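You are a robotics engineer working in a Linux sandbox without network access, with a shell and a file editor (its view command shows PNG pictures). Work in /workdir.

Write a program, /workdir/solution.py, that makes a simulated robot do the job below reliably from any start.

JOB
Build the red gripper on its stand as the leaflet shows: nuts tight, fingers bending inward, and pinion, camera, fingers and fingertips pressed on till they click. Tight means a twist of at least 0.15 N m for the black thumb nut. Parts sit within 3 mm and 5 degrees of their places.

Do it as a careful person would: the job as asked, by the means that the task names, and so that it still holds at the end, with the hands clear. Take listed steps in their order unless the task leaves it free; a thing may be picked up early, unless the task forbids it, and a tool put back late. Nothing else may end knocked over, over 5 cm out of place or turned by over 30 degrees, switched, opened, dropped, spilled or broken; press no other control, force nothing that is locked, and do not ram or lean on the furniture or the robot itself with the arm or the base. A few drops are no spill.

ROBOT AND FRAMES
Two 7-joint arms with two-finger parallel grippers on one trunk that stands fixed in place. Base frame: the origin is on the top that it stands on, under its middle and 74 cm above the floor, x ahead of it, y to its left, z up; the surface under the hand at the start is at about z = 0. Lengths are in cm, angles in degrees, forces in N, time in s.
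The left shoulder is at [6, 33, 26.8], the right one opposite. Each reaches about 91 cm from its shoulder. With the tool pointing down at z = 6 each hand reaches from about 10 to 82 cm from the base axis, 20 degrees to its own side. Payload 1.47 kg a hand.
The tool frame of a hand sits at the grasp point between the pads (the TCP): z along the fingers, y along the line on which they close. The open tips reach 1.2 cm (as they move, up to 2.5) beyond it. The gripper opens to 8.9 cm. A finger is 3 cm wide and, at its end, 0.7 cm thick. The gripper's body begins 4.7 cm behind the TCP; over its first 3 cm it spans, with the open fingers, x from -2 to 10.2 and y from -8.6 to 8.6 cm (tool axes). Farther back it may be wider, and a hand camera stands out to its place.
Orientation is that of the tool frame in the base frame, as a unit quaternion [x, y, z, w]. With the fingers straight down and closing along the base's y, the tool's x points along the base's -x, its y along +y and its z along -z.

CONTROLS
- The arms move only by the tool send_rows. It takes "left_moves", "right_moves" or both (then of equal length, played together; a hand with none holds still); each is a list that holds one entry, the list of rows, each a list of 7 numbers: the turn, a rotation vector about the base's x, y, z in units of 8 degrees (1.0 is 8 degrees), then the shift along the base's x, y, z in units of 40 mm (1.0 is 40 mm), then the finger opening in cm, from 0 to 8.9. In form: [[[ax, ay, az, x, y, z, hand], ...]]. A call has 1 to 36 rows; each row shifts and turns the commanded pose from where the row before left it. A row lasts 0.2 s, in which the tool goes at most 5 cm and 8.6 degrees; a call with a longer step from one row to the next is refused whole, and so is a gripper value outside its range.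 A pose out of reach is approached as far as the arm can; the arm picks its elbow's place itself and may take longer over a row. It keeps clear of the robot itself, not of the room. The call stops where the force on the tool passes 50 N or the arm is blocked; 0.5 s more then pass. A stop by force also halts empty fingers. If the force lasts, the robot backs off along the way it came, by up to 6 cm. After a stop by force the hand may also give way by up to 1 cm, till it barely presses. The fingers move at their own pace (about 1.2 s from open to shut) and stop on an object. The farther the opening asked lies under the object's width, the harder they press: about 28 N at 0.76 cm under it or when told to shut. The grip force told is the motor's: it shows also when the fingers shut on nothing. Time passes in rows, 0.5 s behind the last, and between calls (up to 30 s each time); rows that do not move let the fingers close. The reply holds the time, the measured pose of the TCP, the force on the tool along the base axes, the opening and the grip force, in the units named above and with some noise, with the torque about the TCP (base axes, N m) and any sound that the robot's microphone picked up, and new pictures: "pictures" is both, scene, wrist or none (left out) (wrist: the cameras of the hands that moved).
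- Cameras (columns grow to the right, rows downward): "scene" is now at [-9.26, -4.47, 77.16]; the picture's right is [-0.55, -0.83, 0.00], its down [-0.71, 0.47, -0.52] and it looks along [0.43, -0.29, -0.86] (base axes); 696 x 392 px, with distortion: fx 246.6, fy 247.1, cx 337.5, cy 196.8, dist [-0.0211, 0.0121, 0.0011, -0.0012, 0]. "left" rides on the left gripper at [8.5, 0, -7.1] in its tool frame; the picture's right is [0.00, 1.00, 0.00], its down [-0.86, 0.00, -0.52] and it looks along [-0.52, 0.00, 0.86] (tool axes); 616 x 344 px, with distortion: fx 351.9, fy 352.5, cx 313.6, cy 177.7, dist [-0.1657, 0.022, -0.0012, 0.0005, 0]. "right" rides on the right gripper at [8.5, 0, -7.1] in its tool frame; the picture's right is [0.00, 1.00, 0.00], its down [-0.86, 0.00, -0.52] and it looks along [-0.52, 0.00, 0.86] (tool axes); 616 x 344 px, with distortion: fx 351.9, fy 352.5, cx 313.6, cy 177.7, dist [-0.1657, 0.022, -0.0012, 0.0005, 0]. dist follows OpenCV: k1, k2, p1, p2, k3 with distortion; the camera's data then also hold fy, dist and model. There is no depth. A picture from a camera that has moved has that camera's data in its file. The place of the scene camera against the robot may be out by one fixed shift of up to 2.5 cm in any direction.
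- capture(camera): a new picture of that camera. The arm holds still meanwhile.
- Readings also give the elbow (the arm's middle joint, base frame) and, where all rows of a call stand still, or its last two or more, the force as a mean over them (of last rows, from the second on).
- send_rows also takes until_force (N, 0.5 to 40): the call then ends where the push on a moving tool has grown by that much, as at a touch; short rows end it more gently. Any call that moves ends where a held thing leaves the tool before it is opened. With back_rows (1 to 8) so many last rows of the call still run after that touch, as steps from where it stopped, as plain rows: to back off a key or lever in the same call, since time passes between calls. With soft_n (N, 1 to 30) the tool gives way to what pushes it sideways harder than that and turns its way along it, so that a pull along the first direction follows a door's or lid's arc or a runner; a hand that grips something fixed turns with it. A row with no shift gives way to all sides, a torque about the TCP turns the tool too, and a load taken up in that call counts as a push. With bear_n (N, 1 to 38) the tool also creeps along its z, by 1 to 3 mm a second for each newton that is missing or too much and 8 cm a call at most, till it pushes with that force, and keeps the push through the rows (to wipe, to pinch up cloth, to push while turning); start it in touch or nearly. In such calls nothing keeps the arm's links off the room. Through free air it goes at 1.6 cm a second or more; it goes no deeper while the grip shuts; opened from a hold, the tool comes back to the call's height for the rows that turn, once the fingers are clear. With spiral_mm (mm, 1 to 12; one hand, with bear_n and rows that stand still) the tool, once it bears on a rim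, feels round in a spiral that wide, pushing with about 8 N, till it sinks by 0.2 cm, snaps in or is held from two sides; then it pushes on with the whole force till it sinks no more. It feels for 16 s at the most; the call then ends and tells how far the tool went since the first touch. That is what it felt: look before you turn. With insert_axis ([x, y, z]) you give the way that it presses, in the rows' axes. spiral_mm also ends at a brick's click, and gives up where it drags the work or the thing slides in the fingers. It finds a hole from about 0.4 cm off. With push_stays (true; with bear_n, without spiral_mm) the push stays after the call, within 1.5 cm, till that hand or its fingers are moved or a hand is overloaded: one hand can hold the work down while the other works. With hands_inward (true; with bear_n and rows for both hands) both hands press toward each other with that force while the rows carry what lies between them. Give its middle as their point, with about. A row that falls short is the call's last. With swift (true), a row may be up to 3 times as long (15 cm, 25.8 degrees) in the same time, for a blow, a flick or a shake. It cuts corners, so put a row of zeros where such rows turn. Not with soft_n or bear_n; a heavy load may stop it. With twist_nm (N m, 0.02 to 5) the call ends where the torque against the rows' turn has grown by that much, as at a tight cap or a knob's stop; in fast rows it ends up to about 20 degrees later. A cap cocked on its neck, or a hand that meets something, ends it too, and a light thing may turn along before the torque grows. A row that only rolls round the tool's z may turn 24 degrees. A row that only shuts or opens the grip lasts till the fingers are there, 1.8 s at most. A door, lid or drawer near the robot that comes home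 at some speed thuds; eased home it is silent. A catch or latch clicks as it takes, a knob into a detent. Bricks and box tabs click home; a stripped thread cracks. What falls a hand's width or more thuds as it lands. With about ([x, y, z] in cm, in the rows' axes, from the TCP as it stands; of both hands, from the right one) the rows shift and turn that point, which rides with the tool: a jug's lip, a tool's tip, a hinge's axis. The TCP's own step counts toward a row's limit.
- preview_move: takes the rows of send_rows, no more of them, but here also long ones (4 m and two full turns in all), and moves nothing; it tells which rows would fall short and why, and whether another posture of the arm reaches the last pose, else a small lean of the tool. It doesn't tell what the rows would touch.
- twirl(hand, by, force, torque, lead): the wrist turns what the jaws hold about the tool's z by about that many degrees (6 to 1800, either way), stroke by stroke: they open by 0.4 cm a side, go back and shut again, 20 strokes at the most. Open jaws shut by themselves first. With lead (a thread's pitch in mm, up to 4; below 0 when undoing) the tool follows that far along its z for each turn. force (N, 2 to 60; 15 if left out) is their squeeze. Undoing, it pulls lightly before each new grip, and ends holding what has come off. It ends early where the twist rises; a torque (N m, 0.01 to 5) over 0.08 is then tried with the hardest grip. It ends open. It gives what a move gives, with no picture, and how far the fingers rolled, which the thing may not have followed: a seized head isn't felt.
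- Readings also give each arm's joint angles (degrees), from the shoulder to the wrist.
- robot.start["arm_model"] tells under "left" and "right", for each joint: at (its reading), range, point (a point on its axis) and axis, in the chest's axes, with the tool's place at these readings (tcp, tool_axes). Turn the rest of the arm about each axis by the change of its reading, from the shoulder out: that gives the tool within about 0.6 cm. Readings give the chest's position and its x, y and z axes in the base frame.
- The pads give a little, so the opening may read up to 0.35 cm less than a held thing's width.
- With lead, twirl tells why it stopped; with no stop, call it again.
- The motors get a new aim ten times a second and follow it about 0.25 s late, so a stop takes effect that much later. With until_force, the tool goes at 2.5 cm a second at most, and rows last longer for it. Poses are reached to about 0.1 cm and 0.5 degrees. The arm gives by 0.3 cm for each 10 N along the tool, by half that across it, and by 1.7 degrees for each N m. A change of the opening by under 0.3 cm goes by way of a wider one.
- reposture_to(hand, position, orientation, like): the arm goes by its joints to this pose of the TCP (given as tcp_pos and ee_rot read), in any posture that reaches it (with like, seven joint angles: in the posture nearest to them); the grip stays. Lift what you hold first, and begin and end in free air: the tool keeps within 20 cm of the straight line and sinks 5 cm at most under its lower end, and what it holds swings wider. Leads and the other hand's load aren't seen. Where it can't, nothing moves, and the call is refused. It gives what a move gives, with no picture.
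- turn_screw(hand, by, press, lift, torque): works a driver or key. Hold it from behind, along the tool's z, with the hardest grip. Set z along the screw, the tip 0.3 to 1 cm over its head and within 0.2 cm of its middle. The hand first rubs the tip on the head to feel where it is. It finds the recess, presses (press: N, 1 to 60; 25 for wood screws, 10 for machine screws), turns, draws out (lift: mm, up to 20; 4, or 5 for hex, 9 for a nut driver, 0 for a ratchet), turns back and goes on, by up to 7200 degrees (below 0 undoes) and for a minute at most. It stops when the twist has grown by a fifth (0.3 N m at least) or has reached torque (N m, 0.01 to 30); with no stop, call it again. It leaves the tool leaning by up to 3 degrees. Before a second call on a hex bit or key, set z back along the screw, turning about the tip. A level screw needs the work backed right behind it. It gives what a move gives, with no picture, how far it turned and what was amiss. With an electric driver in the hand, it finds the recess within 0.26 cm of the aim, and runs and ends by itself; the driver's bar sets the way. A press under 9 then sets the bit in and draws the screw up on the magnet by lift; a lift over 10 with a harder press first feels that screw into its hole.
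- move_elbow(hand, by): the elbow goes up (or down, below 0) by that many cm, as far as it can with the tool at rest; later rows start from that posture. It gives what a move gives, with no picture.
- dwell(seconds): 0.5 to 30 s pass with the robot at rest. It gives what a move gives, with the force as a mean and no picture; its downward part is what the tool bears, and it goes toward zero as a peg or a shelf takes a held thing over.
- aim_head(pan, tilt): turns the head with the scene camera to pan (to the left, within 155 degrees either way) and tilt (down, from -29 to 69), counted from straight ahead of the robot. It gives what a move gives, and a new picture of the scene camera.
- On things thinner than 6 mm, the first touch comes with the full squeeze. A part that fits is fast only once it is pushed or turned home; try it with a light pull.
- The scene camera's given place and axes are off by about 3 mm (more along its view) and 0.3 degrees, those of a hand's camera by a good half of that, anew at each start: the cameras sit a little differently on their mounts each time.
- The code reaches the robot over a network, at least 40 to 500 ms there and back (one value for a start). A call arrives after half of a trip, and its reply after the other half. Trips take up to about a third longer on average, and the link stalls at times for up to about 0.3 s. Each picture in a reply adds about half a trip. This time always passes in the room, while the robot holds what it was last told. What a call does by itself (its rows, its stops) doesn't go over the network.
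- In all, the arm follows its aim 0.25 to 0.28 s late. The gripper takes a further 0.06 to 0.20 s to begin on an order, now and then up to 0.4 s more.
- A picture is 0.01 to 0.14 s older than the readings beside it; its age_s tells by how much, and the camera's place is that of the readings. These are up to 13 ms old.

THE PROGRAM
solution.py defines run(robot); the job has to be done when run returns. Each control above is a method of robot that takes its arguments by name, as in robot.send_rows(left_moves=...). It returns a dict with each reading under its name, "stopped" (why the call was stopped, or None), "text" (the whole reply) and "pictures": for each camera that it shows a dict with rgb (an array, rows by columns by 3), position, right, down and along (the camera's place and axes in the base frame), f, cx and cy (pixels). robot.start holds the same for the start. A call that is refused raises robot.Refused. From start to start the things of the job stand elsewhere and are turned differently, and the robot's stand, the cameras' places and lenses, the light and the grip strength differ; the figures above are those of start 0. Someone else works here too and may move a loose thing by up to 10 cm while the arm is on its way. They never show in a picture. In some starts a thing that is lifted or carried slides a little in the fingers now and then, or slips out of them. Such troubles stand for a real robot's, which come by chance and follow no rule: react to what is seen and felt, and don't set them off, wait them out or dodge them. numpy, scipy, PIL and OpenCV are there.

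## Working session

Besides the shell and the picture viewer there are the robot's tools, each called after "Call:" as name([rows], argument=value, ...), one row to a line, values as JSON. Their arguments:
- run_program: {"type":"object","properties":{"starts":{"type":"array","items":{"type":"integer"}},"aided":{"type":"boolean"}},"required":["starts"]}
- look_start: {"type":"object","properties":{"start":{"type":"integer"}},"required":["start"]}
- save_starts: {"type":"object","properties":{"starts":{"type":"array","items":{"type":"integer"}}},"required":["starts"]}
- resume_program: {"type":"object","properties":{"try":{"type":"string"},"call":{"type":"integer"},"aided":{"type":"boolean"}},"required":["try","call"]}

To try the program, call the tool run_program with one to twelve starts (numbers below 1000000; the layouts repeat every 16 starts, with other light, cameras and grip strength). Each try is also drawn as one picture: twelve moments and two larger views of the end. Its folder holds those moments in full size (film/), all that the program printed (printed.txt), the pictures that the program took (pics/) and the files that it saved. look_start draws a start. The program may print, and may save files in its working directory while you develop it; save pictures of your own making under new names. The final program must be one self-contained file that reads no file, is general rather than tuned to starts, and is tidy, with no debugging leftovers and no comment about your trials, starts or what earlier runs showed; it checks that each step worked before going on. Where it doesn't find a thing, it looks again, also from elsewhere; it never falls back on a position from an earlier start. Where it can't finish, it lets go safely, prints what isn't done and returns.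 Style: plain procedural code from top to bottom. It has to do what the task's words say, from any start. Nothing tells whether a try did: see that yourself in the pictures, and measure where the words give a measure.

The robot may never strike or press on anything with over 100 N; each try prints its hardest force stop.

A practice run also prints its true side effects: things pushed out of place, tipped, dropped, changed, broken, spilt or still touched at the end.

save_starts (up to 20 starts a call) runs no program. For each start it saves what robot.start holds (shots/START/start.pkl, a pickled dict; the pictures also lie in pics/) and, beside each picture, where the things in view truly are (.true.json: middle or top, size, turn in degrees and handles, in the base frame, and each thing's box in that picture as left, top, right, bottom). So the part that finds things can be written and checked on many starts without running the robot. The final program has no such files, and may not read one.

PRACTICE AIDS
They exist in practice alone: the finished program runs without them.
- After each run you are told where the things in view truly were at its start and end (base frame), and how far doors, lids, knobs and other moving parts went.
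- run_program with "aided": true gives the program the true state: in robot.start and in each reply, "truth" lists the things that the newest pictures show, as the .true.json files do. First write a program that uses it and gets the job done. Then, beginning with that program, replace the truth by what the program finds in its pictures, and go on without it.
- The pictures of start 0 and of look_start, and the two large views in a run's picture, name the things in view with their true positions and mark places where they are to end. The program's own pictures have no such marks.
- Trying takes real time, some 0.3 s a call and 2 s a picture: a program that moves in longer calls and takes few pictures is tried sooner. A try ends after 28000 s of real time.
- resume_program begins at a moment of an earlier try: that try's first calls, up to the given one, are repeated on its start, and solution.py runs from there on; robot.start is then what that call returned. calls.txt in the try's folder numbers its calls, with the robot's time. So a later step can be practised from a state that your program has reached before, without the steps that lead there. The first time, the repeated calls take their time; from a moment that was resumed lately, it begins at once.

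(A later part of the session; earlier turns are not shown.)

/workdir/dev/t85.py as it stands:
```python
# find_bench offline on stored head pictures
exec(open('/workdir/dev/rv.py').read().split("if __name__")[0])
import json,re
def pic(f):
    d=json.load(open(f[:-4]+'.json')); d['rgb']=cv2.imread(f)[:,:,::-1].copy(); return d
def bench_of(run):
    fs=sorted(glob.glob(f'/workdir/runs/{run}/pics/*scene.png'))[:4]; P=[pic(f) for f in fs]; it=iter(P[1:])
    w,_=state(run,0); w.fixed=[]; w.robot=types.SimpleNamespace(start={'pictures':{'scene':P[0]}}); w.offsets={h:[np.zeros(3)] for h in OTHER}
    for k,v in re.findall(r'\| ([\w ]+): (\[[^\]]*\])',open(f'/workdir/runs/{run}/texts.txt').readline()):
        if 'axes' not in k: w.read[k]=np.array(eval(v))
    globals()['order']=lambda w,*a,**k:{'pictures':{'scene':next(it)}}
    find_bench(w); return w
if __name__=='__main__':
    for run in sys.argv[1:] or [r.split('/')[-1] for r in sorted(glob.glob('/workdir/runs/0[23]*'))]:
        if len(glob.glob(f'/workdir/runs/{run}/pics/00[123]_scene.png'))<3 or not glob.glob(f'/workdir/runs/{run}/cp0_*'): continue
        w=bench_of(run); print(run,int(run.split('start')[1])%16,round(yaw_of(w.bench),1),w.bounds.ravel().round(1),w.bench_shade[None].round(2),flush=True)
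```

```bash
cd /workdir && awk '$1>=1770' runs/040_start256/log.txt | cut -c1-220 | head -20; grep -a "fetch\|peer\|push\|inspect\|no way" runs/040_start256/log.txt | cut -c1-200; ls runs/040_start256 | head -60 | tr '\n' ' '
```

```text
1770 #596   stand [ 29.284 -48.101   0.009] [ 0.021  0.008  0.009  0.001  0.001 -0.023] 0.697
1770 #596   built finger [ 0.014  0.012 -0.     0.052] 0.513
1770 #596   load fingertip [-0.005 -0.    -0.    -0.    -0.     0.   ] 0.700
1771 #598   stand [ 29.26  -48.09    0.016] [-0.01  -0.024  0.016  0.002  0.001  0.037] 0.655
1771 #598   load fingertip [-0.015 -0.    -0.    -0.    -0.     0.   ] 0.729
1774 #599   sink 4 [-0.002 -0.065  1.205] (0.600 0.500 0.300) (0.020 -0.010 -0.030) True 
1778 #600 STOP send_rows stopped in row 2 (right hand): it sank and bears again, or is held from two sides; the commanded pose is now the measured one
1778 #600   spiral [-0.102 -0.135 -0.035] heard: snap (right joints allow a turn about the tool's z of: [260.0, -190.0] the right tool went since the first touch: [-0.1, -0.02, -0.54] heard: snap stopped in row 2 (right 
1778 #600   astray [-0.    -0.307 -0.   ] (-0.200 0.000 0.600)
1780 #601   astray [-0.    -0.042 -0.   ] (0.200 -0.100 0.000)
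1784 #604   stand [ 29.305 -48.083   0.01 ] [-0.007  0.045  0.01   0.001  0.    -0.006] 0.694
1784 #604   built fingertip [ 0.006  0.03   0.    -0.114] 0.740
1784 #604   fastened True True
1786 #605 END
94 #37 fetch driver right [ 21.224 -25.562] 0.000 1.384 (0 0 -15 0 0) [ 20 -29   0 176   8  47  17] True 12.312 1.931
146 #66 fetch servo right [19.519 -9.919] 0.000 1.206 (0 0 0 0 0) [ 60 -16   0 170   0  26  32] True 7.488 2.183
196 #96 fetch sleeve right [ 22.853 -42.635] 0.000 1.195 (0 0 -15 0.450 0.700) [-40 -24   0 175  18  40  35] True 16.372 0.371
252 #120 fetch sleeve right [ 37.548 -14.779] 0.000 1.237 (0 0 0 0 0) [ 30   4   0 151   0  25 141] True 6.773 0.330
297 #145 fetch sleeve right [ 17.031 -25.081] 0.000 1.160 (0 0 -30 0 0) [ 30 -13   0 169   4  55   4] False 19.980 3.003
346 #165 fetch sleeve right [ 30. -68.] 0.000 1.300 (0 0 0 0 0) [-56  13   0 139   0  28  19] True 7.593 4.000
381 #182 fetch sleeve right [  9.519 -46.537] 0.000 0.941 (0 0 0 0 0) [ -33   -9  -35  166  166  -23 -120] True 14.072 1.490
419 #201 REFUSED reposture_to it found no way there; nothing moved
419 #201 REFUSED reposture_to it found no way there; nothing moved
419 #201 REFUSED reposture_to it found no way there; nothing moved
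419 #201 REFUSED reposture_to it found no way there; nothing moved
439 #212 fetch deck right [ 36.541 -24.622] 0.000 0.983 (0 0 0 0 0) [ 15  -2   0 160   0  21  94] True 3.973 4.000
481 #235 fetch pinion right [31.145 -6.936] 0.000 1.252 (0 0 0 0 0) [ 46   5   0 151   0  24 127] True 7.202 1.955
526 #260 fetch slider right [ 19.804 -32.673] 0.000 1.150 (0 180 -30 0 0) [ 16 -17   0 170 -12  56 -11] False 17.381 2.729
568 #279 fetch slider right [ 29.75 -21.35] 0.000 1.300 (0 180 0 0 0) [ 26 -14   0 170   0  24  26] True 5.093 4.000
594 #295 fetch slider right [ 45.097 -73.68 ] 0.000 0.991 (0 0 0 0 0) [-46  33   0 106   0  42 -15] True 5.145 4.000
635 #318 fetch cover right [ 29.863 -90.719] 0.000 1.293 (0 0 0 0 0) [-68  44   0  88   0  48 -62] True 5.420 4.000
677 #342 fetch nut right [ 10.457 -42.23 ] 0.000 1.211 (0 0 -36 0 0) [-72 -13   0 170   4  59   3] False 19.117 0.794
718 #362 fetch nut right [ 38. -28.] 0.000 1.300 (0 0 0 0 0) [  9  -2   0 159   0  24  84] True 4.248 4.000
881 #379 fetch nut right [ 19.681 -72.295] 0.000 1.218 (0 0 0 0 0) [-71  11   0 140   0  28 127] True 3.853 3.042
1080 #405 fetch nut right [ 39.129 -40.535] 0.000 1.158 (0 0 0 0 0) [-13   0   0 156   0  24  16] True 5.617 1.466
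1263 #433 fetch nut right [ 36.274 -55.462] 0.000 1.093 (0 0 0 0 0.700) [-37   5   0 148   0  27 -32] True 11.688 0.082
1305 #454 fetch nut right [ 38. -28.] 0.000 1.300 (0 0 0 0 0) [  9  -2   0 159   0  24   9] True 3.849 4.000
1535 #474 fetch camera left [23.727 39.199] 0.000 1.506 (0 0 45 0.450 0) [ -61   -8    0  172   51   54 -162] False 25.906 0.234
1557 #482 fetch camera right [24.833 -9.909] 0.000 1.309 (0 0 0 0 0) [ 51  -6   0 164   0  22 158] True 7.716 4.000
1608 #507 fetch finger right [ 20.657 -57.924] 0.000 1.110 (0 180 0 0.900 0) [-60  -6   0 164   0  22   9] True 9.270 0.420
1652 #532 fetch finger right [ 13.22  -69.469] 0.000 0.985 (0 0 0 0 0) [-79   6   0 149   0  25 114] True 4.590 4.000
1698 #556 fetch fingertip right [ 44.159 -57.898] 0.000 1.296 (0 0 0 0 0) [-33  18   0 132   0  30  22] True 3.938 3.976
1739 #580 fetch fingertip right [ 19.772 -79.437] 0.000 1.241 (0 0 0 0 0) [ -73   22    0  125    0   33 -107] True 3.918 4.000
calls.txt cp0_37.pkl cp10_318.pkl cp11_342.pkl cp12_379.pkl cp13_405.pkl cp14_433.pkl cp15_474.pkl cp16_507.pkl cp17_532.pkl cp18_556.pkl cp19_580.pkl cp1_66.pkl cp2_96.pkl cp3_120.pkl cp4_145.pkl cp5_182.pkl cp6_212.pkl cp7_235.pkl cp8_260.pkl cp9_295.pkl film film.png log.txt pics printed.txt solution.py texts.txt views.pkl views331.pkl 
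```

```bash
cd /workdir && awk '$1>=1535 && $1<=1600' runs/040_start256/log.txt | cut -c1-260 | head -30; sed -n 474,490p runs/040_start256/calls.txt | tr '\n' ';'; cat src/55_find.py
```

```text
1535 #474   stand [ 29.306 -48.093   0.001] [ 0.017  0.011  0.001 -0.    -0.001 -0.012] 0.672
1535 #474   built nut [-0.058  0.004  0.     0.   ] 0.595
1535 #474   fastened True True
1535 #474 === STEP 15 camera cpu 113.760
1535 #474 fetch camera left [23.727 39.199] 0.000 1.506 (0 0 45 0.450 0) [ -61   -8    0  172   51   54 -162] False 25.906 0.234
1540 #475 calibrate left 0 [0. 0. 0. 0. 0. 0. 0. 0. 0.] (0.000) [ 29.306 -48.093   0.001]
1547 #478   seen (([23.791 39.108] 1.144 0.462))
1552 #479   down False [-0.079 -0.    -0.047]
1554 #480   grip 2.720 25.900 (-0.600 -0.500 0.200)
1557 #482 fetch camera right [24.833 -9.909] 0.000 1.309 (0 0 0 0 0) [ 51  -6   0 164   0  22 158] True 7.716 4.000
1582 #493   seen (([24.869 -9.891] 1.389 0.737))
1589 #494   down False [-0.031 -0.034  0.02 ]
1590 #495   grip 2.160 28.200 (0.000 0.400 0.800)
1590 #496   load camera [ 0.111  0.006 -0.     0.     0.    -0.   ] 0.563
1592 #497 bring [ 29.466 -48.172  15.936] [-33 -28   0 164   0  45 -33] 2.342 0.608
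1600 #501   stand [ 29.284 -48.081   0.021] [-0.012 -0.022  0.021  0.003  0.     0.062] 0.601
1600 #501   built cover [-0.03  -0.032  0.    -0.004] 0.759
1600 #501   load camera [-0.006 -0.     0.    -0.     0.     0.   ] 0.639
474 1535.3 s capture;475 1540.3 s reposture_to;476 1542.8 s send_rows;477 1546.7 s reposture_to;478 1546.9 s capture;479 1552.3 s send_rows;480 1553.6 s send_rows;481 1555.0 s send_rows;482 1557.0 s send_rows;483 1561.5 s reposture_to;484 1565.5 s reposture_to;485 1567.2 s send_rows;486 1567.3 s capture;487 1570.7 s reposture_to;488 1570.8 s capture;489 1574.2 s reposture_to;490 1574.4 s capture;# ---------------------------------------------------------------- telling things from the bench

SCALE = 8


def shadow_of(solid, eye):
    """The outline on the bench that a solid covers as seen from the eye."""
    corners = solid.reshape(-1, 3)
    return eye[:2] + (corners[:, :2] - eye[:2]) * (eye[2] / np.maximum(eye[2] - corners[:, 2:], 0.3))


def paint(mask, low, scale, outlines):
    for outline in outlines:
        cv2.fillConvexPoly(mask, cv2.convexHull(np.int32((outline - low) * scale * 8)), 1, shift=3)
    return mask


def grown(mask, size):
    return cv2.dilate(np.uint8(mask), cv2.getStructuringElement(cv2.MORPH_ELLIPSE, (2 * size + 1, 2 * size + 1))) > 0


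def smoothed(values, weight, size):
    """The local weighted mean, which falls back on the overall mean where there is little weight."""
    shrink = lambda a: cv2.GaussianBlur(cv2.resize(a, None, fx=0.25, fy=0.25, interpolation=cv2.INTER_AREA), (0, 0), size / 4)
    weight = np.float32(weight)
    total, mean = values * weight[..., None], np.average(values, axis=(0, 1), weights=weight + 1e-9)
    wide = (cv2.blur(shrink(total), (25, 25)) + 1e-3 * mean) / (cv2.blur(shrink(weight), (25, 25)) + 1e-3)[..., None]
    return cv2.resize((shrink(total) + 0.03 * wide) / (shrink(weight) + 0.03)[..., None], values.shape[1::-1])


def open_bench(w, view, points):
    """Which of these points on the bench the view shows well enough, with nothing of the robot or the room before them."""
    eye, local = view["pose"][:3, 3], carry(inverse(view["pose"]), points)
    seen = (local[:, 2] > 0.5 * norm(local)) & on_bench(w, points, 1.2)
    for planes, pose in view["blockers"]:
        back = inverse(pose)
        seen[seen] = ~hidden(planes, carry(back, local[seen]), back[:3, 3], 0.22)
    seen[seen] = ~hidden([thing["planes"] for thing in w.fixed if thing["low"][2] < 40], points[seen], eye, 0.35)
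    return seen & past_arms(view, points)


def morph(mask, how, size):
    return cv2.morphologyEx(np.uint8(mask), how, np.ones((size, size), np.uint8)) > 0


def tints_of(light, blue, green):
    """The colours that these shades have, when given against the bench's own."""
    grey = (blue > -0.5) & (blue < 0.2) & (np.abs(green + 0.03) < 0.18)
    return {"red": (blue < -0.55) & (green < 0.2 * blue), "green": (green > 0.14) & (blue > -1.5 * green),
            "yellow": (blue < -0.55) & (green > -0.08 * blue) & (green < -0.6 * blue),
            "purple": (green < -0.15) & (blue > -0.1), "grey": grey, "dark": grey & (light < -0.2)}


def lay_flat(w, view, scale=SCALE, spread=1.25):
    """The view as a map of the bench: each spot's shades against the bench's own, what stands out and what is seen."""
    eye, (height, width) = view["pose"][:3, 3], view["rgb"].shape[:2]
    radius = max(spread * eye[2], 28)
    rim = on_level(view, [(u * width, v * height) for u in (0, 0.5, 1) for v in (0, 0.5, 1)], 0)[:, :2]
    low, high = np.maximum(rim.min(0), eye[:2] - radius), np.minimum(rim.max(0), eye[:2] + radius)
    x, y = np.meshgrid(*[np.arange(a, max(b, a + 8), 1 / scale) for a, b in zip(low, high)])
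    points = np.dstack([x, y, 0 * x])
    spots, coarse = project(view, points), points[::3, ::3]
    seen = open_bench(w, view, coarse.reshape(-1, 3)).reshape(coarse.shape[:2]).repeat(3, 0).repeat(3, 1)[:len(x), :x.shape[1]]
    seen &= in_picture(view, spots, 1) & (norm(points[..., :2] - eye[:2]) < radius)
    built = [thing for thing in w.things if thing.get("built")]
    drift = stand_drift(w, view) if built else np.eye(4)
    covers = [outline for thing in built for outline in outlines_of(thing["kind"], drift @ thing["pose"], eye)]
    seen &= ~grown(paint(np.zeros(seen.shape, np.uint8), low, scale, covers), int(0.25 * scale))

    view["light"] = shades(view["rgb"], 0.45)[..., 0].copy()
    shade = sample(shades(view["rgb"], 0.8), spots)
    plain = seen & (np.abs(shade - w.bench_shade[view.get("hand")]) < [0.55, 0.09, 0.045]).all(-1)
    for size, limits in ((4, [0.25, 0.09, 0.045]), (1.5, [0.16, 0.07, 0.04]), (1, 9)):
        ground = smoothed(shade, ~grown(~plain, 1), size * scale)
        plain = seen & (np.abs(shade - ground) < limits).all(-1)
    shade -= ground
    light, blue, green = sample(view["light"], spots) - ground[..., 0], shade[..., 1], shade[..., 2]
    hue = np.hypot(blue / np.where(blue > 0, 0.2, 0.115), green / 0.1)
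    hue *= hue > 0.3 * cv2.dilate(hue, np.ones((5, 5), np.uint8))
    odd = seen & (np.hypot(light / np.where(light > 0, 0.22, 0.5), hue) > 1)

    across = carry(inverse(w.bench), points)[..., 1]
    pale = odd & (blue < -0.65) & (green > 0.1) & (light > -0.2)
    band = np.abs(across - w.stripe) < 2
    stripe = np.median(shade[band & pale], axis=0) if (band & pale).sum() > 12 * scale ** 2 else np.array([0.1, -1.1, 0.3])
    share = np.clip(shade @ stripe / (stripe @ stripe), 0, 1.12)
    painted = band & odd & (np.abs(shade - share[..., None] * stripe) < [0.27, 0.12, 0.08]).all(-1)
    painted &= grown(painted & (share > 0.6), 2)
    odd &= ~painted
    odd &= ~morph(grown(painted, 1), cv2.MORPH_OPEN, 7) | morph(odd, cv2.MORPH_OPEN, 3)
    odd = morph(morph(odd, cv2.MORPH_CLOSE, 3), cv2.MORPH_OPEN, 3)
    return dict(view=view, low=low, scale=scale, points=points, seen=seen, bare=seen & ~odd & ~painted, odd=odd,
                painted=painted & ~odd, tints=tints_of(light, blue, green), pale=across[pale],
                blockers=[(SHAPES[thing["kind"]]["planes"], drift @ thing["pose"]) for thing in built])


def stand_drift(w, view):
    """The small shift between the stand's known place and where this view shows it."""
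    if clear_sight(w, view, carry(w.stand["pose"], STAND["solids"][0][1])).sum() < 2:
        return np.eye(4)
    pose, support = fit_standing([view], STAND, w.stand["pose"], built_blockers(w, w.stand), (0.2, 0.2, 0.2), (4, 2, 1.5))
    return pose @ inverse(w.stand["pose"]) if support > 0.4 else np.eye(4)


def on_map(flat, layer, points):
    spots = (points[..., :2] - flat["low"]) * flat["scale"]
    inside = ((spots >= 0) & (spots < flat["seen"].shape[::-1])).all(-1)
    return inside & (sample(np.uint8(layer) * 255, spots) > 127)


def learn_bench(w, views):
    """The bench's colour in each hand's camera, and where its painted line runs, so that neither is taken for a thing."""
    for hand in OTHER:
        pictures = [view["rgb"] for view in views if view["hand"] == hand] + [w.robot.start["pictures"][hand]["rgb"]]
        shade = np.vstack([shades(rgb, 1.5)[::4, ::4].reshape(-1, 3) for rgb in pictures])
        w.bench_shade[hand] = np.median(shade[shade[:, 1] >= np.percentile(shade[:, 1], 75)], axis=0)
    across = np.concatenate([lay_flat(w, view, 3)["pale"] for view in views])
    counts, edges = np.histogram(across, np.arange(w.bounds[0, 1], w.bounds[1, 1], 0.25))
    w.stripe = edges[np.convolve(counts, np.ones(7), "same").argmax()] + 0.125


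def covered_map(w, layers):
    """A map in the bench's frame: 1 where something covers the bench, -1 where a picture shows it bare, else 0."""
    x, y = np.meshgrid(np.arange(-170, 170, 0.5), np.arange(w.bounds[0, 1], w.bounds[1, 1] + 12, 0.5))
    points, covered = carry(w.bench, np.dstack([x, y, 0 * x])), np.zeros(x.shape, np.float32)
    for flats in layers:
        covered[np.any([on_map(flat, flat["odd"], points) for flat in flats], axis=0)] = 1
        covered[np.any([on_map(flat, flat["bare"] | flat["painted"], points) for flat in flats], axis=0)] = -1
    return points, covered


def covered_rectangles(w, points, covered, length, depth, yaws, count):
    """The poses of the rectangles of this size that fit the covered patches best, with the share that is covered."""
    grid = np.dstack([*np.mgrid[-26:26.1:0.5, -26:26.1:0.5][::-1], np.zeros((105, 105))])
    scores = []
    for yaw in yaws:
        outside = (np.abs(carry(frame(yaw=-yaw), grid)[..., :2]) - [length / 2, depth / 2]).max(-1)
        total = lambda layer, mask: cv2.filter2D(np.float32(layer), -1, np.float32(mask), borderType=cv2.BORDER_CONSTANT)
        scores.append((total(np.minimum(covered, 3 * covered), outside < 0)
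                       + total(covered < 0, (outside > 0) & (outside < 2))) / (outside < 0).sum())
    score, turn = np.max(scores, axis=0), np.argmax(scores, axis=0)
    for _ in range(count):
        best = np.unravel_index(score.argmax(), score.shape)
        yield frame(*points[best], yaw_of(w.bench) + yaws[turn[best]]), score[best]
        score[norm(points - points[best]) < 0.8 * length] = -9


def find_leaflets(w, views):
    flats = [lay_flat(w, view, 4, 1.6) for view in views]
    points, covered = covered_map(w, [[lay_flat(w, view, 2, 2.2) for view in w.overviews], flats])
    for pose, share in covered_rectangles(w, points, covered, 42.6, 18.6, np.arange(-30, 31, 1.5), 3):
        if share > 0.5:
            pose = fit_standing(views, LEAFLET, pose @ frame(y=-9.3), spread=(1, 1, 2), reaches=(9, 6, 4))[0]
            w.fixed.append(obstacle(LEAFLET["solids"][0], pose))


def find_stand(w, views):
    """The pose of the gripper's stand, or None."""
    points, covered = covered_map(w, [[lay_flat(w, view, 4, 1.4) for view in views]])
    best, most = None, 0.55
    for pose, share in covered_rectangles(w, points, covered, 17.2, 11.3, np.arange(-90, 90, 3.0), 4):
        corners = carry(pose, STAND["solids"][0][1])
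        nearest = sorted(views, key=lambda view: (-clear_sight(w, view, corners).sum(), norm(view["pose"][:3, 3] - pose[:3, 3])))
        for view, turn in [(view, turn) for view in nearest[:2] for turn in (0, 180)]:
            found, support = fit_standing([view], STAND, pose @ frame(yaw=turn), reaches=(8, 6, 4, 3, 2, 1.5))
            if share > 0.3 and support > most:
                best, most = found, support
    return best


def weight_centre(kind):
    return np.r_[SHAPES[kind]["corners"][:, :2].mean(0), SHAPES[kind]["points"][:, 2].mean()]


def resting_poses(kind):
    """The ways in which a part can lie on the bench, upright first."""
    corners, middle, poses = SHAPES[kind]["corners"], weight_centre(kind), [np.eye(4)]
    for plane in faces(corners):
        down, base = plane[:3], corners[np.abs(corners @ plane[:3] + plane[3]) < 0.02]
        pose = np.eye(4)
        pose[:3, :3] = Rotation.align_vectors([[0, 0, -1]], [down])[0].as_matrix()
        pose[2, 3] = -plane[3]
        outline = cv2.convexHull(np.float32(carry(pose, base)[:, :2]))
        steady = cv2.pointPolygonTest(outline, tuple(map(float, carry(pose, middle)[:2])), True) > (-0.1 if kind in ROUND else 0.1)
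        alike = [-known[2, :3] for known in poses]
        if kind in TWO_WAY:
            alike += [known * [-1, -1, 1] for known in alike]
        if kind in REVERSIBLE:
            alike += [-known for known in alike]
        if steady and all(abs(down[2] - known[2]) > 0.08 if kind in ROUND else down @ known < 0.97 for known in alike):
            poses.append(pose)
    return poses


RESTS = {kind: resting_poses(kind) for kind in TINTS}


def outlines_of(kind, pose, eye):
    return [shadow_of(carry(pose, solid), eye) for solid in SHAPES[kind]["solids"]]


def middle_of(kind, pose):
    corners = SHAPES[kind]["corners"]
    return carry(pose, (corners.min(0) + corners.max(0)) / 2)


def sure_outlines(kind, pose, eye):
    """The outlines that are sure to stand out; a sleeve's sides mirror the bench."""
    if kind == "sleeve" and abs(pose[2, 2]) > 0.99:
        return [shadow_of(max(carry(pose, SHAPES[kind]["solids"][0]), key=lambda end: end[0, 2]), eye)]
    return outlines_of(kind, pose, eye)


def likeness(patch, kind, pose):
    """How well the part's outline at this pose agrees with the patch of the map."""
    sure, whole = (paint(np.zeros(patch["blob"].shape, np.uint8), patch["low"], SCALE, outlines(kind, pose, patch["eye"])) > 0
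                   for outlines in (sure_outlines, outlines_of))
    shown = sure & ~patch["unseen"]
    if shown.sum() < max(0.4 * sure.sum(), 10):
        return 0.0
    spill = (patch["blob"] & grown(whole, 7) & ~grown(whole, 2)).sum()
    return patch[kind][shown].sum() / (shown.sum() + 1.5 * spill) * (shown.sum() / sure.sum()) ** 0.5


def placings(patch, kind, rest):
    """The few poses of a part, resting in this way, that cover the patch best."""
    upright = rest[2, 2] > 0.99
    yaws = [0] if kind in ROUND and abs(rest[2, 2]) > 0.99 else range(0, 180 if upright and kind in TWO_WAY else 360, 10)
    spot, found = np.argwhere(patch["blob"]).mean(0)[::-1] / SCALE + patch["low"], []
    for yaw in yaws:
        pose = frame(yaw=yaw) @ rest
        middle = middle_of(kind, pose)
        shrink = 1 - middle[2] / patch["eye"][2]
        pose = frame(*(patch["eye"][:2] + (spot - patch["eye"][:2]) * shrink - middle[:2])) @ pose
        outlines = sure_outlines(kind, pose, patch["eye"])
        shrink = 1 - (2 * middle[2] if kind == "sleeve" else middle[2]) / patch["eye"][2]
        low, high = np.vstack(outlines).min(0) - 0.8, np.vstack(outlines).max(0) + 0.8
        size = np.int32((high - low) * SCALE)[::-1]
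        if (size > patch["blob"].shape).any():
            return []
        mask = paint(np.zeros(size, np.uint8), low, SCALE, outlines)
        fringe = np.float32(grown(mask, 5) & ~grown(mask, 1))
        score = (cv2.matchTemplate(patch[kind], np.float32(mask), cv2.TM_CCORR)
                 - 0.5 * cv2.matchTemplate(np.float32(patch["blob"]), fringe, cv2.TM_CCORR)) / mask.sum()
        best, at = cv2.minMaxLoc(score)[1::2]
        found.append((best, frame(*((patch["low"] + np.array(at) / SCALE - low) * shrink)) @ pose))
    peaks = []
    for (before, _), (score, pose), (after, _) in zip(found[-1:] + found, found, found[1:] + found[:1]):
        if score >= max(before, after):
            middle = middle_of(kind, pose)[:2]
            peaks.append((score, frame(*middle, 0, 5 * (after - before) / (2 * score - before - after + 1e-6)) @ frame(*-middle) @ pose))
    peaks.sort(key=lambda pair: -pair[0])
    return [pose for score, pose in peaks[:4] if score > max(0.3, peaks[0][0] - 0.15)]


def markings(flat, kind, pose, trust=1.0):
    """Above 0 where the picture shows the marks that set this part apart from others of its size, below 0 where not.

    Glare can spoil the marks; trust tells how much it counts that they are missing."""
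    view, eye = flat["view"], flat["view"]["pose"][:3, 3]
    light = lambda points: sample(view["light"], project(view, carry(pose, points)))
    tinted = lambda tint, points: on_map(flat, flat["tints"][tint], shadow_of(carry(pose, points), eye)).mean()
    if pose[2, 2] < 0.99:
        return 0.0
    steps = [(np.median(light(first)) - np.median(light(second)), low, high) for first, second, low, high in CONTRASTS.get(kind, ())]
    if kind == "sleeve" and tinted("grey", ring(0.5, 2.19)) < 0.5:
        return -0.7
    if steps:
        misses = sum(min(0.6, 4 * max(0, low - step, step - high)) for step, low, high in steps)
        return 0.2 * (kind == "camera") - trust * misses
    if kind == "pinion":
        teeth = np.abs(np.fft.rfft(light(loop(circle(0.96, corners=96), 0.86))))[16:25].max() / 48
        return np.clip(3 * teeth - 0.1, -0.1 * trust, 0.25)
    if kind == "driver":
        fins = np.abs(np.fft.rfft(light(np.linspace([0, -1.6, 3.16], [0, 1.6, 3.16], 48))))[7:10].max() / 24
        sides = max(tinted("green", np.linspace([x, -1.4, 1.2], [x, 1.4, 1.2], 9)) for x in (-0.58, 0.58))
        top = tinted("green", np.linspace([0, -1.4, 3.16], [0, 1.4, 3.16], 9))
        return np.clip(3 * fins + 0.7 * sides - 0.2, -0.2 * trust, 0.25) - trust * top
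    if kind == "servo":
        return -0.3 * trust * (tinted("dark", loop(rectangle(-1.5, 0, -0.7, 0.7), 3.36)) < 1)
    return 0.0


def turned_round(views, pose, blockers):
    """Whether these views show the shaft of a servo at this pose at its other end."""
    supports = []
    for end in (pose, pose @ frame(yaw=180)):
        scenes = [(view, GUIDES["servo"], blockers + [(SHAPES["servo"]["planes"][:1], end)]) for view in views]
        place = lambda n, k: inverse(views[k]["pose"]) @ end @ frame(*n)
        supports.append(max(fit(scenes, place, np.array([along, 0, 0, 0.0]), [0.1, 0.1, 1e-4, 1e-4])[1] for along in (0, -0.15, 0.15)))
    log("  shaft", supports)
    return supports[1] > supports[0] + 0.1


def favour(w, kind):
    """The benefit of the doubt for a kind of part that a whole search has failed to find."""
    return 0.2 * (kind == w.favoured)


def name_blob(w, flat, blob):
    """The part that explains this blob best, or None."""
    rows, columns = np.nonzero(blob)
    area, margin = len(rows) / SCALE ** 2, int((2.5 + 0.35 * np.sqrt(len(rows)) / SCALE) * SCALE)
    corner = np.array([columns.min(), rows.min()]) - margin
    cut = lambda layer: np.pad(layer, margin)[rows.min():rows.max() + 2 * margin, columns.min():columns.max() + 2 * margin]
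    patch = dict(blob=cut(blob), unseen=~cut(flat["bare"] | flat["odd"]), low=flat["low"] + corner / SCALE, eye=flat["view"]["pose"][:3, 3])
    sharpness = flat["view"]["focal"][0] / norm(flat["points"][blob].mean(0) - patch["eye"])
    best, scores, reaches = None, {}, (max(0.3 * sharpness, 3), max(0.15 * sharpness, 2), 1.5, 1.5)
    for kind in TINTS:
        tinted = np.any([flat["tints"][tint] for tint in TINTS[kind]], axis=0)
        size = np.sort(np.ptp(SHAPES[kind]["corners"], axis=0))
        if tinted[blob].mean() < 0.25 or not 0.2 * size[0] * size[1] < area < 7 * size[1] * size[2] + 6:
            continue
        patch[kind] = np.float32(cut(np.where(flat["odd"], np.where(blob & tinted, 1, 0.1), 0)
                                     + flat["bare"] * (-0.3 if kind in ("sleeve", "driver") else -1)))
        for rest in RESTS[kind] if kind in w.tipped else RESTS[kind][:1]:
            for pose in placings(patch, kind, rest):
                if likeness(patch, kind, pose) < 0.3:
                    continue
                pose, support = fit_standing([flat["view"]], SHAPES[kind], pose, flat["blockers"], reaches=reaches)
                score = (0.5 * likeness(patch, kind, pose) + support + markings(flat, kind, pose) + favour(w, kind)
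                         - 0.08 * (rest[2, 2] < 0.99))
                scores[kind] = max(score, scores.get(kind, 0))
                if best is None or score > best["score"]:
                    best = dict(kind=kind, pose=pose, scores=scores, score=score, support=support, sharpness=sharpness)
    return best


def cover_of(flat, kind, pose):
    """The spots of the map that a part at this pose covers."""
    outlines = outlines_of(kind, pose, flat["view"]["pose"][:3, 3])
    return paint(np.zeros(flat["odd"].shape, np.uint8), flat["low"], flat["scale"], outlines) > 0


def parts_in(w, flat):
    """The parts that this map shows."""
    found, left = [], flat["odd"].copy()
    for _ in range(3):
        count, labels = cv2.connectedComponents(np.uint8(grown(left, 2) | flat["painted"] & grown(left, 7)))
        for label in range(1, count):
            blob = (labels == label) & left
            part = name_blob(w, flat, blob) if blob.sum() > 0.7 * SCALE ** 2 else None
            if part and part["score"] > 0.85 and part["support"] > 0.4:
                left &= ~grown(cover_of(flat, part["kind"], part["pose"]), 4)
                found.append(part)
            else:
                left &= ~blob
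        left = morph(left, cv2.MORPH_OPEN, 5)
    return found


# ---------------------------------------------------------------- keeping track of what is where

GRID = np.dstack([*np.mgrid[-80:110:0.5, -120:120:0.5], np.zeros((380, 480))])


def add_thing(w, thing):
    thing["obstacles"] = [obstacle(solid, thing["pose"]) for solid in SHAPES[thing["kind"]]["solids"]]
    w.things = [other for other in w.things if other is not thing] + [thing]
    return thing


def forget(w, thing):
    w.things = [other for other in w.things if other is not thing]


def among(thing, things):
    return any(thing is other for other in things)


def loose_things(w):
    return [thing for thing in w.things if not thing.get("built")]


def built_things(w):
    return [thing for thing in w.things if thing.get("built")]


def note_clutter(w, flat):
    """Marks on the ground map where the bench is bare (-1) and where something unnamed stands (1)."""
    named = np.any([cover_of(flat, thing["kind"], thing["pose"]) for thing in w.things], axis=0)
    strange = morph(flat["odd"] & ~grown(named, 5), cv2.MORPH_OPEN, 5)
    count, labels = cv2.connectedComponents(np.uint8(on_map(flat, strange, GRID)))
    for label in range(1, count):
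        blob = labels == label
        w.ground[blob & (w.ground == 0) if (w.ground[blob] > 0).any() else blob] = 1
    w.ground[on_map(flat, (flat["bare"] | flat["painted"]) & ~grown(strange, 1) | named, GRID)] = -1
    count, labels, stats = cv2.connectedComponentsWithStats(np.uint8(w.ground > 0))[:3]
    w.clutter = []
    for label in np.flatnonzero(stats[1:, cv2.CC_STAT_AREA] > 2) + 1:
        middle, size, yaw = cv2.minAreaRect(np.float32(GRID[labels == label][:, :2]))
        length, width = np.array(size) / 2 + 0.4
        w.clutter.append(obstacle(box(-length, length, -width, width, 0, min(10, 2.4 * min(length, width))), frame(*middle, 0, yaw)))


def follow(w, flat, thing):
    """The known part as this view shows it, fitted from its known pose."""
    view, kind = flat["view"], thing["kind"]
    sharpness = view["focal"][0] / norm(thing["pose"][:3, 3] - view["pose"][:3, 3])
    blockers = flat["blockers"] + [(SHAPES[other["kind"]]["planes"], other["pose"]) for other in w.things if other is not thing
                                   and not other.get("built") and norm(other["pose"][:3, 3] - thing["pose"][:3, 3]) < 10]
    pose, support = max((fit_standing([view], SHAPES[kind], thing["pose"], blockers, (1, 1, 10), (reach * sharpness, 4, 3, 2, 1.5))
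                         for reach in (0.25, 0.5)), key=lambda pair: pair[1])
    trust = 0.12 if kind == "sleeve" else 0.3 if kind == "servo" or thing["sharpness"] > 11 else 1
    score = 0.35 + support + markings(flat, kind, pose, trust) + favour(w, kind)
    return dict(kind=kind, pose=pose, support=support, score=score, scores={kind: score}, sharpness=sharpness)


def merit_of(part):
    """How much a sighting counts against others in the same place: more for a big part and for a close view."""
    return part["score"] + 0.025 * min(part["sharpness"], 20) + 0.035 * np.ptp(SHAPES[part["kind"]]["corners"], axis=0).max()


def apart(first, second):
    return norm((middle_of(first["kind"], first["pose"]) - middle_of(second["kind"], second["pose"]))[:2])


def lies_in(first, second):
    """Whether a good share of the first part would be inside the second."""
    points = carry(first["pose"], SHAPES[first["kind"]]["points"]) * [1, 1, 0.3] + [0, 0, 0.2]
    return (depth_in(SHAPES[second["kind"]]["planes"], carry(inverse(second["pose"]), points)) < 0).mean() > 0.2


def enter(w, part, fresh):
    """Adds a sighting to the list of loose things, unless a better one claims its place; fresh are those of the same view."""
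    part["score"] -= 0.1 * sum(thing["kind"] == part["kind"] and apart(thing, part) < 1.5
                               and abs(tilt_of(thing["pose"]) - tilt_of(part["pose"])) < 20 for thing in w.refuted)
    part["merit"] = merit_of(part)
    rivals = [thing for thing in loose_things(w) if apart(thing, part) < 1.4
              or apart(thing, part) < 12 and (lies_in(part, thing) or lies_in(thing, part))]
    stale = lambda thing: part["sharpness"] > 14 and thing["kind"] == part["kind"] and not among(thing, fresh)
    if part["score"] > 0.8 and all(stale(thing) or part["merit"] > thing["merit"] for thing in rivals):
        for thing in rivals:
            forget(w, thing)
        add_thing(w, part)


def notice(w, view):
    """Brings the list of loose things up to date with this view; returns the parts that it shows."""
    flat, found = lay_flat(w, view), []
    for thing in loose_things(w):
        cover = cover_of(flat, thing["kind"], thing["pose"])
        sight = clear_sight(w, view, carry(thing["pose"], SHAPES[thing["kind"]]["corners"])).mean()
        if thing.get("perched") or not cover.any() or sight < (0.45 if thing["kind"] in PLATES else 0.6):
            continue
        part = follow(w, flat, thing) if norm(thing["pose"][:3, 3] - view["pose"][:3, 3]) < 32 else None
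        bare = flat["odd"][cover].mean() < 0.15 and (flat["bare"] | flat["painted"])[cover].mean() > 0.6
        if bare and not (part and part["support"] > 0.45):
            forget(w, thing)
            w.hints.append((thing["kind"], thing["pose"][:3, 3]))
        elif part:
            thing["merit"] = min(thing["merit"], merit_of(part) + 0.2)
            if part["sharpness"] > 14:
                found.append(part)
    found += parts_in(w, flat)
    for part in found:
        if part["kind"] == "servo" and tilt_of(part["pose"]) < 8 and turned_round([view], part["pose"], flat["blockers"]):
            part["pose"] = part["pose"] @ frame(yaw=180)
        enter(w, part, found)
    note_clutter(w, flat)
    return [part for part in found if among(part, w.things)]
```

View /workdir/runs/040_start256/film.png

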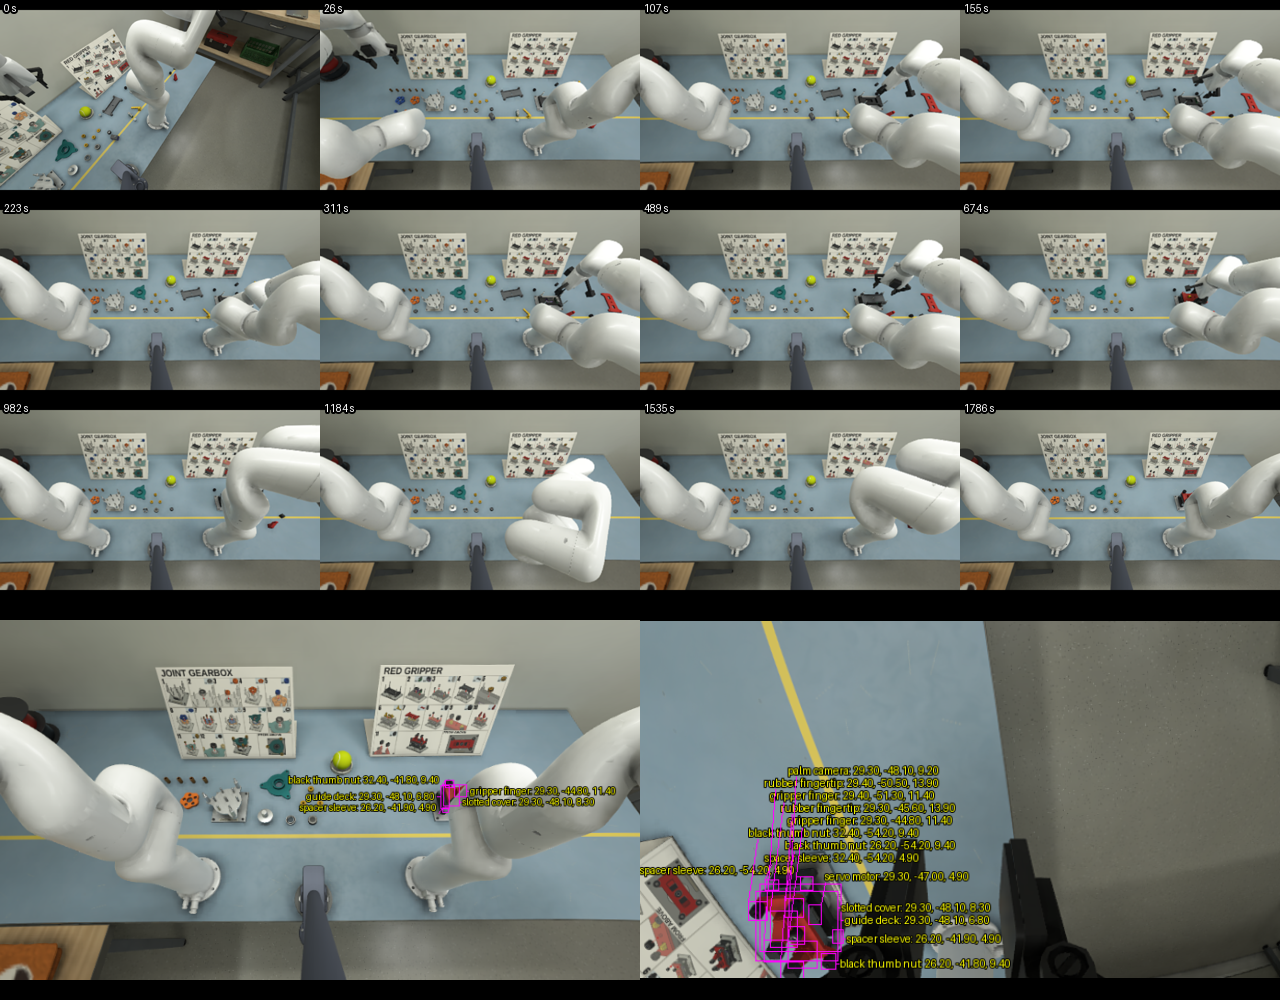

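```bash
cd /workdir && cat src/62_search.py; grep -n "def candidates" -A12 src/6*.py | head -30
```

```text
# ---------------------------------------------------------------- looking again

def candidates(w, kind):
    """The loose parts of this kind: first one that has been dropped, then the surest and nearest."""
    return sorted([thing for thing in loose_things(w) if thing["kind"] == kind and thing["score"] > 0.8],
                  key=lambda thing: 0.004 * apart(thing, w.stand) - thing["score"] - thing.get("perched", 0))


def peer(w, spot, views, slant=12):
    """A picture of this spot from above, at about this slant and from another side than the views, or None."""
    solids, poses = [solid for thing in built_things(w) for solid in thing["obstacles"]], []
    column = np.array([[*spot[:2], z] for z in np.arange(max(1.0, spot[2]), 17, 0.5)])
    inside = np.flatnonzero(depth_in([solid["planes"] for solid in solids], column) < 0.4)
    target, walls = column[[inside.max(initial=-1) + 1]], [solid["planes"] for solid in w.fixed + solids]
    for distance, slope, yaw in product((23, 30), (0, 18, 36, 50), range(0, 360, 30)):
        eye = frame(*target[0], yaw) @ DOWN @ nudge(turn=(0, 31 - slope, 0)) @ nudge(-MOUNT[:3, 3]) @ MOUNT @ frame(z=-distance)
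        if not hidden(walls, target, eye[:3, 3], 0.3)[0]:
            repeats = sum(norm(eye[:3, 3] - view["pose"][:3, 3]) < 8 + slant / 3 for view in views)
            poses.append(dict(pose=eye @ inverse(MOUNT), width=WIDE, cost=distance / 4 + abs(slope - slant) / 12 + 6 * repeats))
    options = [stance for hand in OTHER for stance in stances(w, hand, poses, rise=0, slack=0) if stance["room"] > 1.8]
    for stance in sorted(options, key=lambda stance: stance["cost"] + effort(w, stance))[:3]:
        use_arm(w, stance["hand"])
        if w.grip[stance["hand"]] < WIDE and step_clear(w, stance["hand"], WIDE):
            set_grip(w, stance["hand"], WIDE)
        if travel(w, stance["hand"], stance["pose"], stance["angles"]):
            return look(w, stance["hand"])
    return None


def step_clear(w, hand, opening):
    """Whether the fingers can open this far where the hand is now."""
    return room_for_hand(w, hand, tool(w, hand), hand_balls(opening), surroundings(w))[0] > 0.3


def lose(w, thing):
    """Gives up the known place of a part that may have shifted, or that was taken for something else."""
    forget(w, thing)
    w.refuted.append(thing)
    w.hints.append((thing["kind"], middle_of(thing["kind"], thing["pose"])))
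    w.missing.append(thing["kind"])
    w.looked = []


def inspect(w, step, thing):
    """Looks at a part that may have been dropped from all sides, to settle how it lies."""
    views = []
    for _ in range(4):
        views += filter(None, [peer(w, middle_of(thing["kind"], thing["pose"]), views, 46)])
    thing["inspected"] = True
    if len(views) > 1:
        pose, score = likeliest_pose(w, views, thing, goal_of(step))
        log("  inspected", thing["kind"], middle_of(thing["kind"], pose), pose[:3, 2], score, len(views))
        if score + favour(w, thing["kind"]) / 2 < 0.5:
            lose(w, thing)
        else:
            thing.update(pose=pose, score=1.3, merit=9, sharpness=12, perched=True)
            add_thing(w, thing)


def suspects(w, kind):
    """The places where a missing part of this kind may be, each with a rank: the lower, the likelier."""
    hints = [place for lost, place in w.hints[::-1] if lost == kind]
    spots = [(0.2 * age - 0.5, place) for age, place in enumerate(hints)]
    spots += [(rank + 0.7, place + frame(yaw=yaw)[:3, 0] * 9) for rank, place in spots for yaw in range(0, 360, 90)]
    spots += [(0.9 - thing["scores"].get(kind, 0) + 0.4 * (thing["sharpness"] > 14), thing["pose"][:3, 3])
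              for thing in loose_things(w) if thing["scores"].get(kind, 0) > 0.5 and not among(thing, candidates(w, kind))]
    size = np.ptp(SHAPES[kind]["corners"], axis=0).max()
    spots += [(0.3 + abs(np.log(norm((lump["high"] - lump["low"])[:2]) / (1.4 * size + 2))) / 2,
               (lump["high"] + lump["low"]) / [2, 2, np.inf]) for lump in w.clutter]
    cells = bench_cells(w)
    unseen = morph(w.ground == 0, cv2.MORPH_OPEN, 3)[tuple(np.int32((cells[:, :2] - GRID[0, 0, :2]) * 2).T)]
    spots += [(0.5, cell) for cell in cells[unseen]]
    remote = lambda place: min([norm((place - hint)[:2]) / 25 for hint in hints] or [norm(place[:2] - w.stand["pose"][:2, 3]) / 70])
    return [(rank + remote(place), place) for rank, place in spots if on_bench(w, place)]


def think_again(w, kind):
    """Where a whole search has been in vain: gives up all doubts, and looks anew at what has been turned down and farther along."""
    w.hints += [(kind, middle_of(kind, thing["pose"])) for thing in w.refuted if thing["kind"] == kind][::-1]
    w.favoured, w.refuted, w.looked, w.shunned = kind, [], [], []
    w.dropped.add(kind)
    w.bounds[:, 0] += (-15, 15)
    look_for(w, kind)


def look_for(w, kind):
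    """Looks for one more part of this kind, first in the likeliest places and then all over the bench."""
    known, views, guess = min(len(candidates(w, kind)), w.wanted.count(kind) - 1), [], None
    w.tipped.add(kind)
    for view in check_stand(w, kind) if kind in w.dropped else ():
        notice(w, view)
    for _ in range(18):
        if len(candidates(w, kind)) > known:
            return True
        ranks = suspects(w, kind) + [(-1.7, guess)] * (guess is not None)
        ranks = [(rank + 0.8 * sum(norm((place - other)[:2]) < 4 for other in w.looked), place) for rank, place in ranks]
        if not ranks:
            break
        place = min(ranks, key=lambda pair: pair[0])[1]
        view = peer(w, place, views)
        w.looked.append(place)
        log("  peer", kind, place, view is not None)
        if view:
            views.append(view)
            notice(w, view)
            if kind in w.dropped and len(views) > 1 and len(candidates(w, kind)) <= known:
                guess = find_astray(w, kind, views[-6:], [hint for lost, hint in w.hints if lost == kind] + [place])
    if len(candidates(w, kind)) > known:
        return True
    for view in sweep(w, 20, bench_cells(w), (0, 90, -90, 160), 4):
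        notice(w, view)
        if len(candidates(w, kind)) > known:
            return True
    return False
src/62_search.py:3:def candidates(w, kind):
src/62_search.py-4-    """The loose parts of this kind: first one that has been dropped, then the surest and nearest."""
src/62_search.py-5-    return sorted([thing for thing in loose_things(w) if thing["kind"] == kind and thing["score"] > 0.8],
src/62_search.py-6-                  key=lambda thing: 0.004 * apart(thing, w.stand) - thing["score"] - thing.get("perched", 0))
src/62_search.py-7-
src/62_search.py-8-
src/62_search.py-9-def peer(w, spot, views, slant=12):
src/62_search.py-10-    """A picture of this spot from above, at about this slant and from another side than the views, or None."""
src/62_search.py-11-    solids, poses = [solid for thing in built_things(w) for solid in thing["obstacles"]], []
src/62_search.py-12-    column = np.array([[*spot[:2], z] for z in np.arange(max(1.0, spot[2]), 17, 0.5)])
src/62_search.py-13-    inside = np.flatnonzero(depth_in([solid["planes"] for solid in solids], column) < 0.4)
src/62_search.py-14-    target, walls = column[[inside.max(initial=-1) + 1]], [solid["planes"] for solid in w.fixed + solids]
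src/62_search.py-15-    for distance, slope, yaw in product((23, 30), (0, 18, 36, 50), range(0, 360, 30)):
```

```bash
cd /workdir && awk '$1>=600 && $1<=1000' runs/040_start262/log.txt | grep -av REFUSED | cut -c1-220 | head -70; python3 dev/t85.py 040_start262 2>&1 | tail -5
```

```text
600 #265   grip 1.970 26.200 (-1.300 -0.100 -0.100)
600 #266   load pinion [ 0.122  0.017  0.    -0.     0.    -0.   ] 0.472
602 #267 bring [ 29.415 -27.889  14.899] [ 12 -35   0 172   0  43  11] 3.783 0.357
606 #270   stand [ 29.265 -28.022   0.009] [0.02  0.011 0.009 0.001 0.    0.027] 0.658
606 #270   built servo [ 0.086 -0.045  0.    -0.   ] 0.732
606 #270   load pinion [ 0.008  0.     0.    -0.     0.     0.   ] 0.433
608 #272   stand [ 29.241 -28.032   0.031] [ 0.01  -0.025  0.031  0.002  0.002 -0.005] 0.592
608 #272   load pinion [-0.01  0.   -0.    0.    0.   -0.  ] 0.470
612 #273   sink 4 [ 0.064 -0.123  0.777] (-0.300 0.100 0.300) (0.010 0.010 -0.030) True 
616 #274 STOP send_rows stopped in row 2 (right hand): it sank and bears again, or is held from two sides; the commanded pose is now the measured one
616 #274   spiral [ 0.074 -0.083 -0.103] heard: snap (right joints allow a turn about the tool's z of: [200.0, -230.0] the right tool went since the first touch: [-0.04, 0.02, -0.83] heard: snap stopped in row 2 (right h
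619 #277   stand [ 29.251 -27.993   0.008] [-0.039  0.011  0.008  0.001  0.     0.013] 0.666
619 #277   built pinion [ 0.005 -0.016  0.     0.   ] 0.543
619 #277   fastened True True
619 #277 === STEP 8 slider cpu 106.507
619 #277 no pick slider [ 25.398 -68.413]
619 #277 fetch slider right [23.091  8.457] 0.000 1.201 (0 180 0 0 0) [  68   15    0  133    0   31 -112] True 6.851 3.003
639 #287   seen (([23.128  8.414] 1.050 0.682))
646 #288   down False [ 0.104 -0.024  0.009]
648 #289   grip 1.220 26.100 (0.100 0.100 -0.700)
648 #290   load slider [-0.117  0.032  0.    -0.    -0.     0.958] 0.578
650 #291 bring [ 29.293 -24.371  15.9  ] [ 20 -35   0 170   0  45 111] 2.675 0.765
656 #293   stand [ 29.263 -27.973  -0.017] [-0.02   0.011 -0.017  0.    -0.     0.018] 0.846
656 #293   built deck [-0.04   0.002  0.    -0.046] 0.813
656 #293   built pinion [-0.011  0.029 -0.     0.   ] 0.503
656 #293   load slider [ 0.007  0.     0.     0.    -0.    -0.   ] 0.553
658 #295   stand [ 29.277 -27.952  -0.   ] [-0.021  0.014 -0.     0.001  0.001  0.005] 0.853
658 #295   load slider [-0. -0.  0. -0. -0.  0.] 0.557
664 #296   sink 2 [-0.013  0.003 -0.002] (-1.100 -0.500 0.100) (0.010 -0.010 0.000) True 
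667 #299   stand [ 29.268 -27.975  -0.014] [ 0.023 -0.008 -0.014  0.001  0.     0.011] 0.854
667 #299   built slider [-0.028  0.032  0.    -0.477] 0.668
667 #299   fastened True True
667 #299 === STEP 9 slider cpu 109.979
667 #299 no pick slider [ 25.398 -68.413]
675 #302   peer slider [ 25.398 -68.413   0.   ] True
675 #302 no pick slider [ 25.166 -68.391]
675 #302 no pick slider [ 25.166 -68.391]
688 #305   peer slider [45.75  9.5   0.  ] True
694 #307   peer slider [ -5.25 -19.25   0.  ] True
694 #307   peer slider [ 68. -14.   1.] False
694 #307   peer slider [ 71. -29.   1.] False
694 #307   peer slider [ 71. -23.   1.] False
694 #307   peer slider [ 71. -35.   1.] False
694 #307   peer slider [ 71. -17.   1.] False
694 #307   peer slider [68. -8.  1.] False
694 #307   peer slider [ 71. -41.   1.] False
694 #307   peer slider [ 71. -11.   1.] False
703 #311   peer slider [ 68. -53.   1.] True
713 #316   peer slider [68. -2.  1.] True
725 #321   peer slider [ -5.   -29.25   0.  ] True
737 #326   peer slider [-5. 12.  0.] True
748 #331   peer slider [ 32. -89.   1.] True
748 #331 no pick slider [ 25.137 -68.324]
748 #331 no pick slider [ 25.137 -68.324]
753 #333   peer slider [ 25.137 -68.324   0.   ] True
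753 #333 no pick slider [ 25.103 -68.385]
753 #333 no pick slider [ 25.103 -68.385]
761 #335   peer slider [ 38. -89.   1.] True
771 #339   peer slider [38.25 32.75  0.  ] True
783 #343   peer slider [ 44. -89.   1.] True
788 #346   peer slider [ 50. -89.   1.] True
800 #351   peer slider [71. 25.  1.] True
814 #356   peer slider [25.25 35.5   0.  ] True
820 #359   peer slider [71. 31.  1.] True
826 #362   peer slider [29.25 47.5   0.  ] True
838 #365   peer slider [ -5.25 -37.75   0.  ] True
838 #365   peer slider [71. 37.  1.] False
838 #365   peer slider [71. 43.  1.] False
847 #368   peer slider [31.75 61.25  0.  ] True
854 #371   peer slider [45.75  9.5   0.  ] True
040_start262 6 -90.5 [-140.8   -6.6   89.7   75. ] [4.78 0.25 0.06]
```

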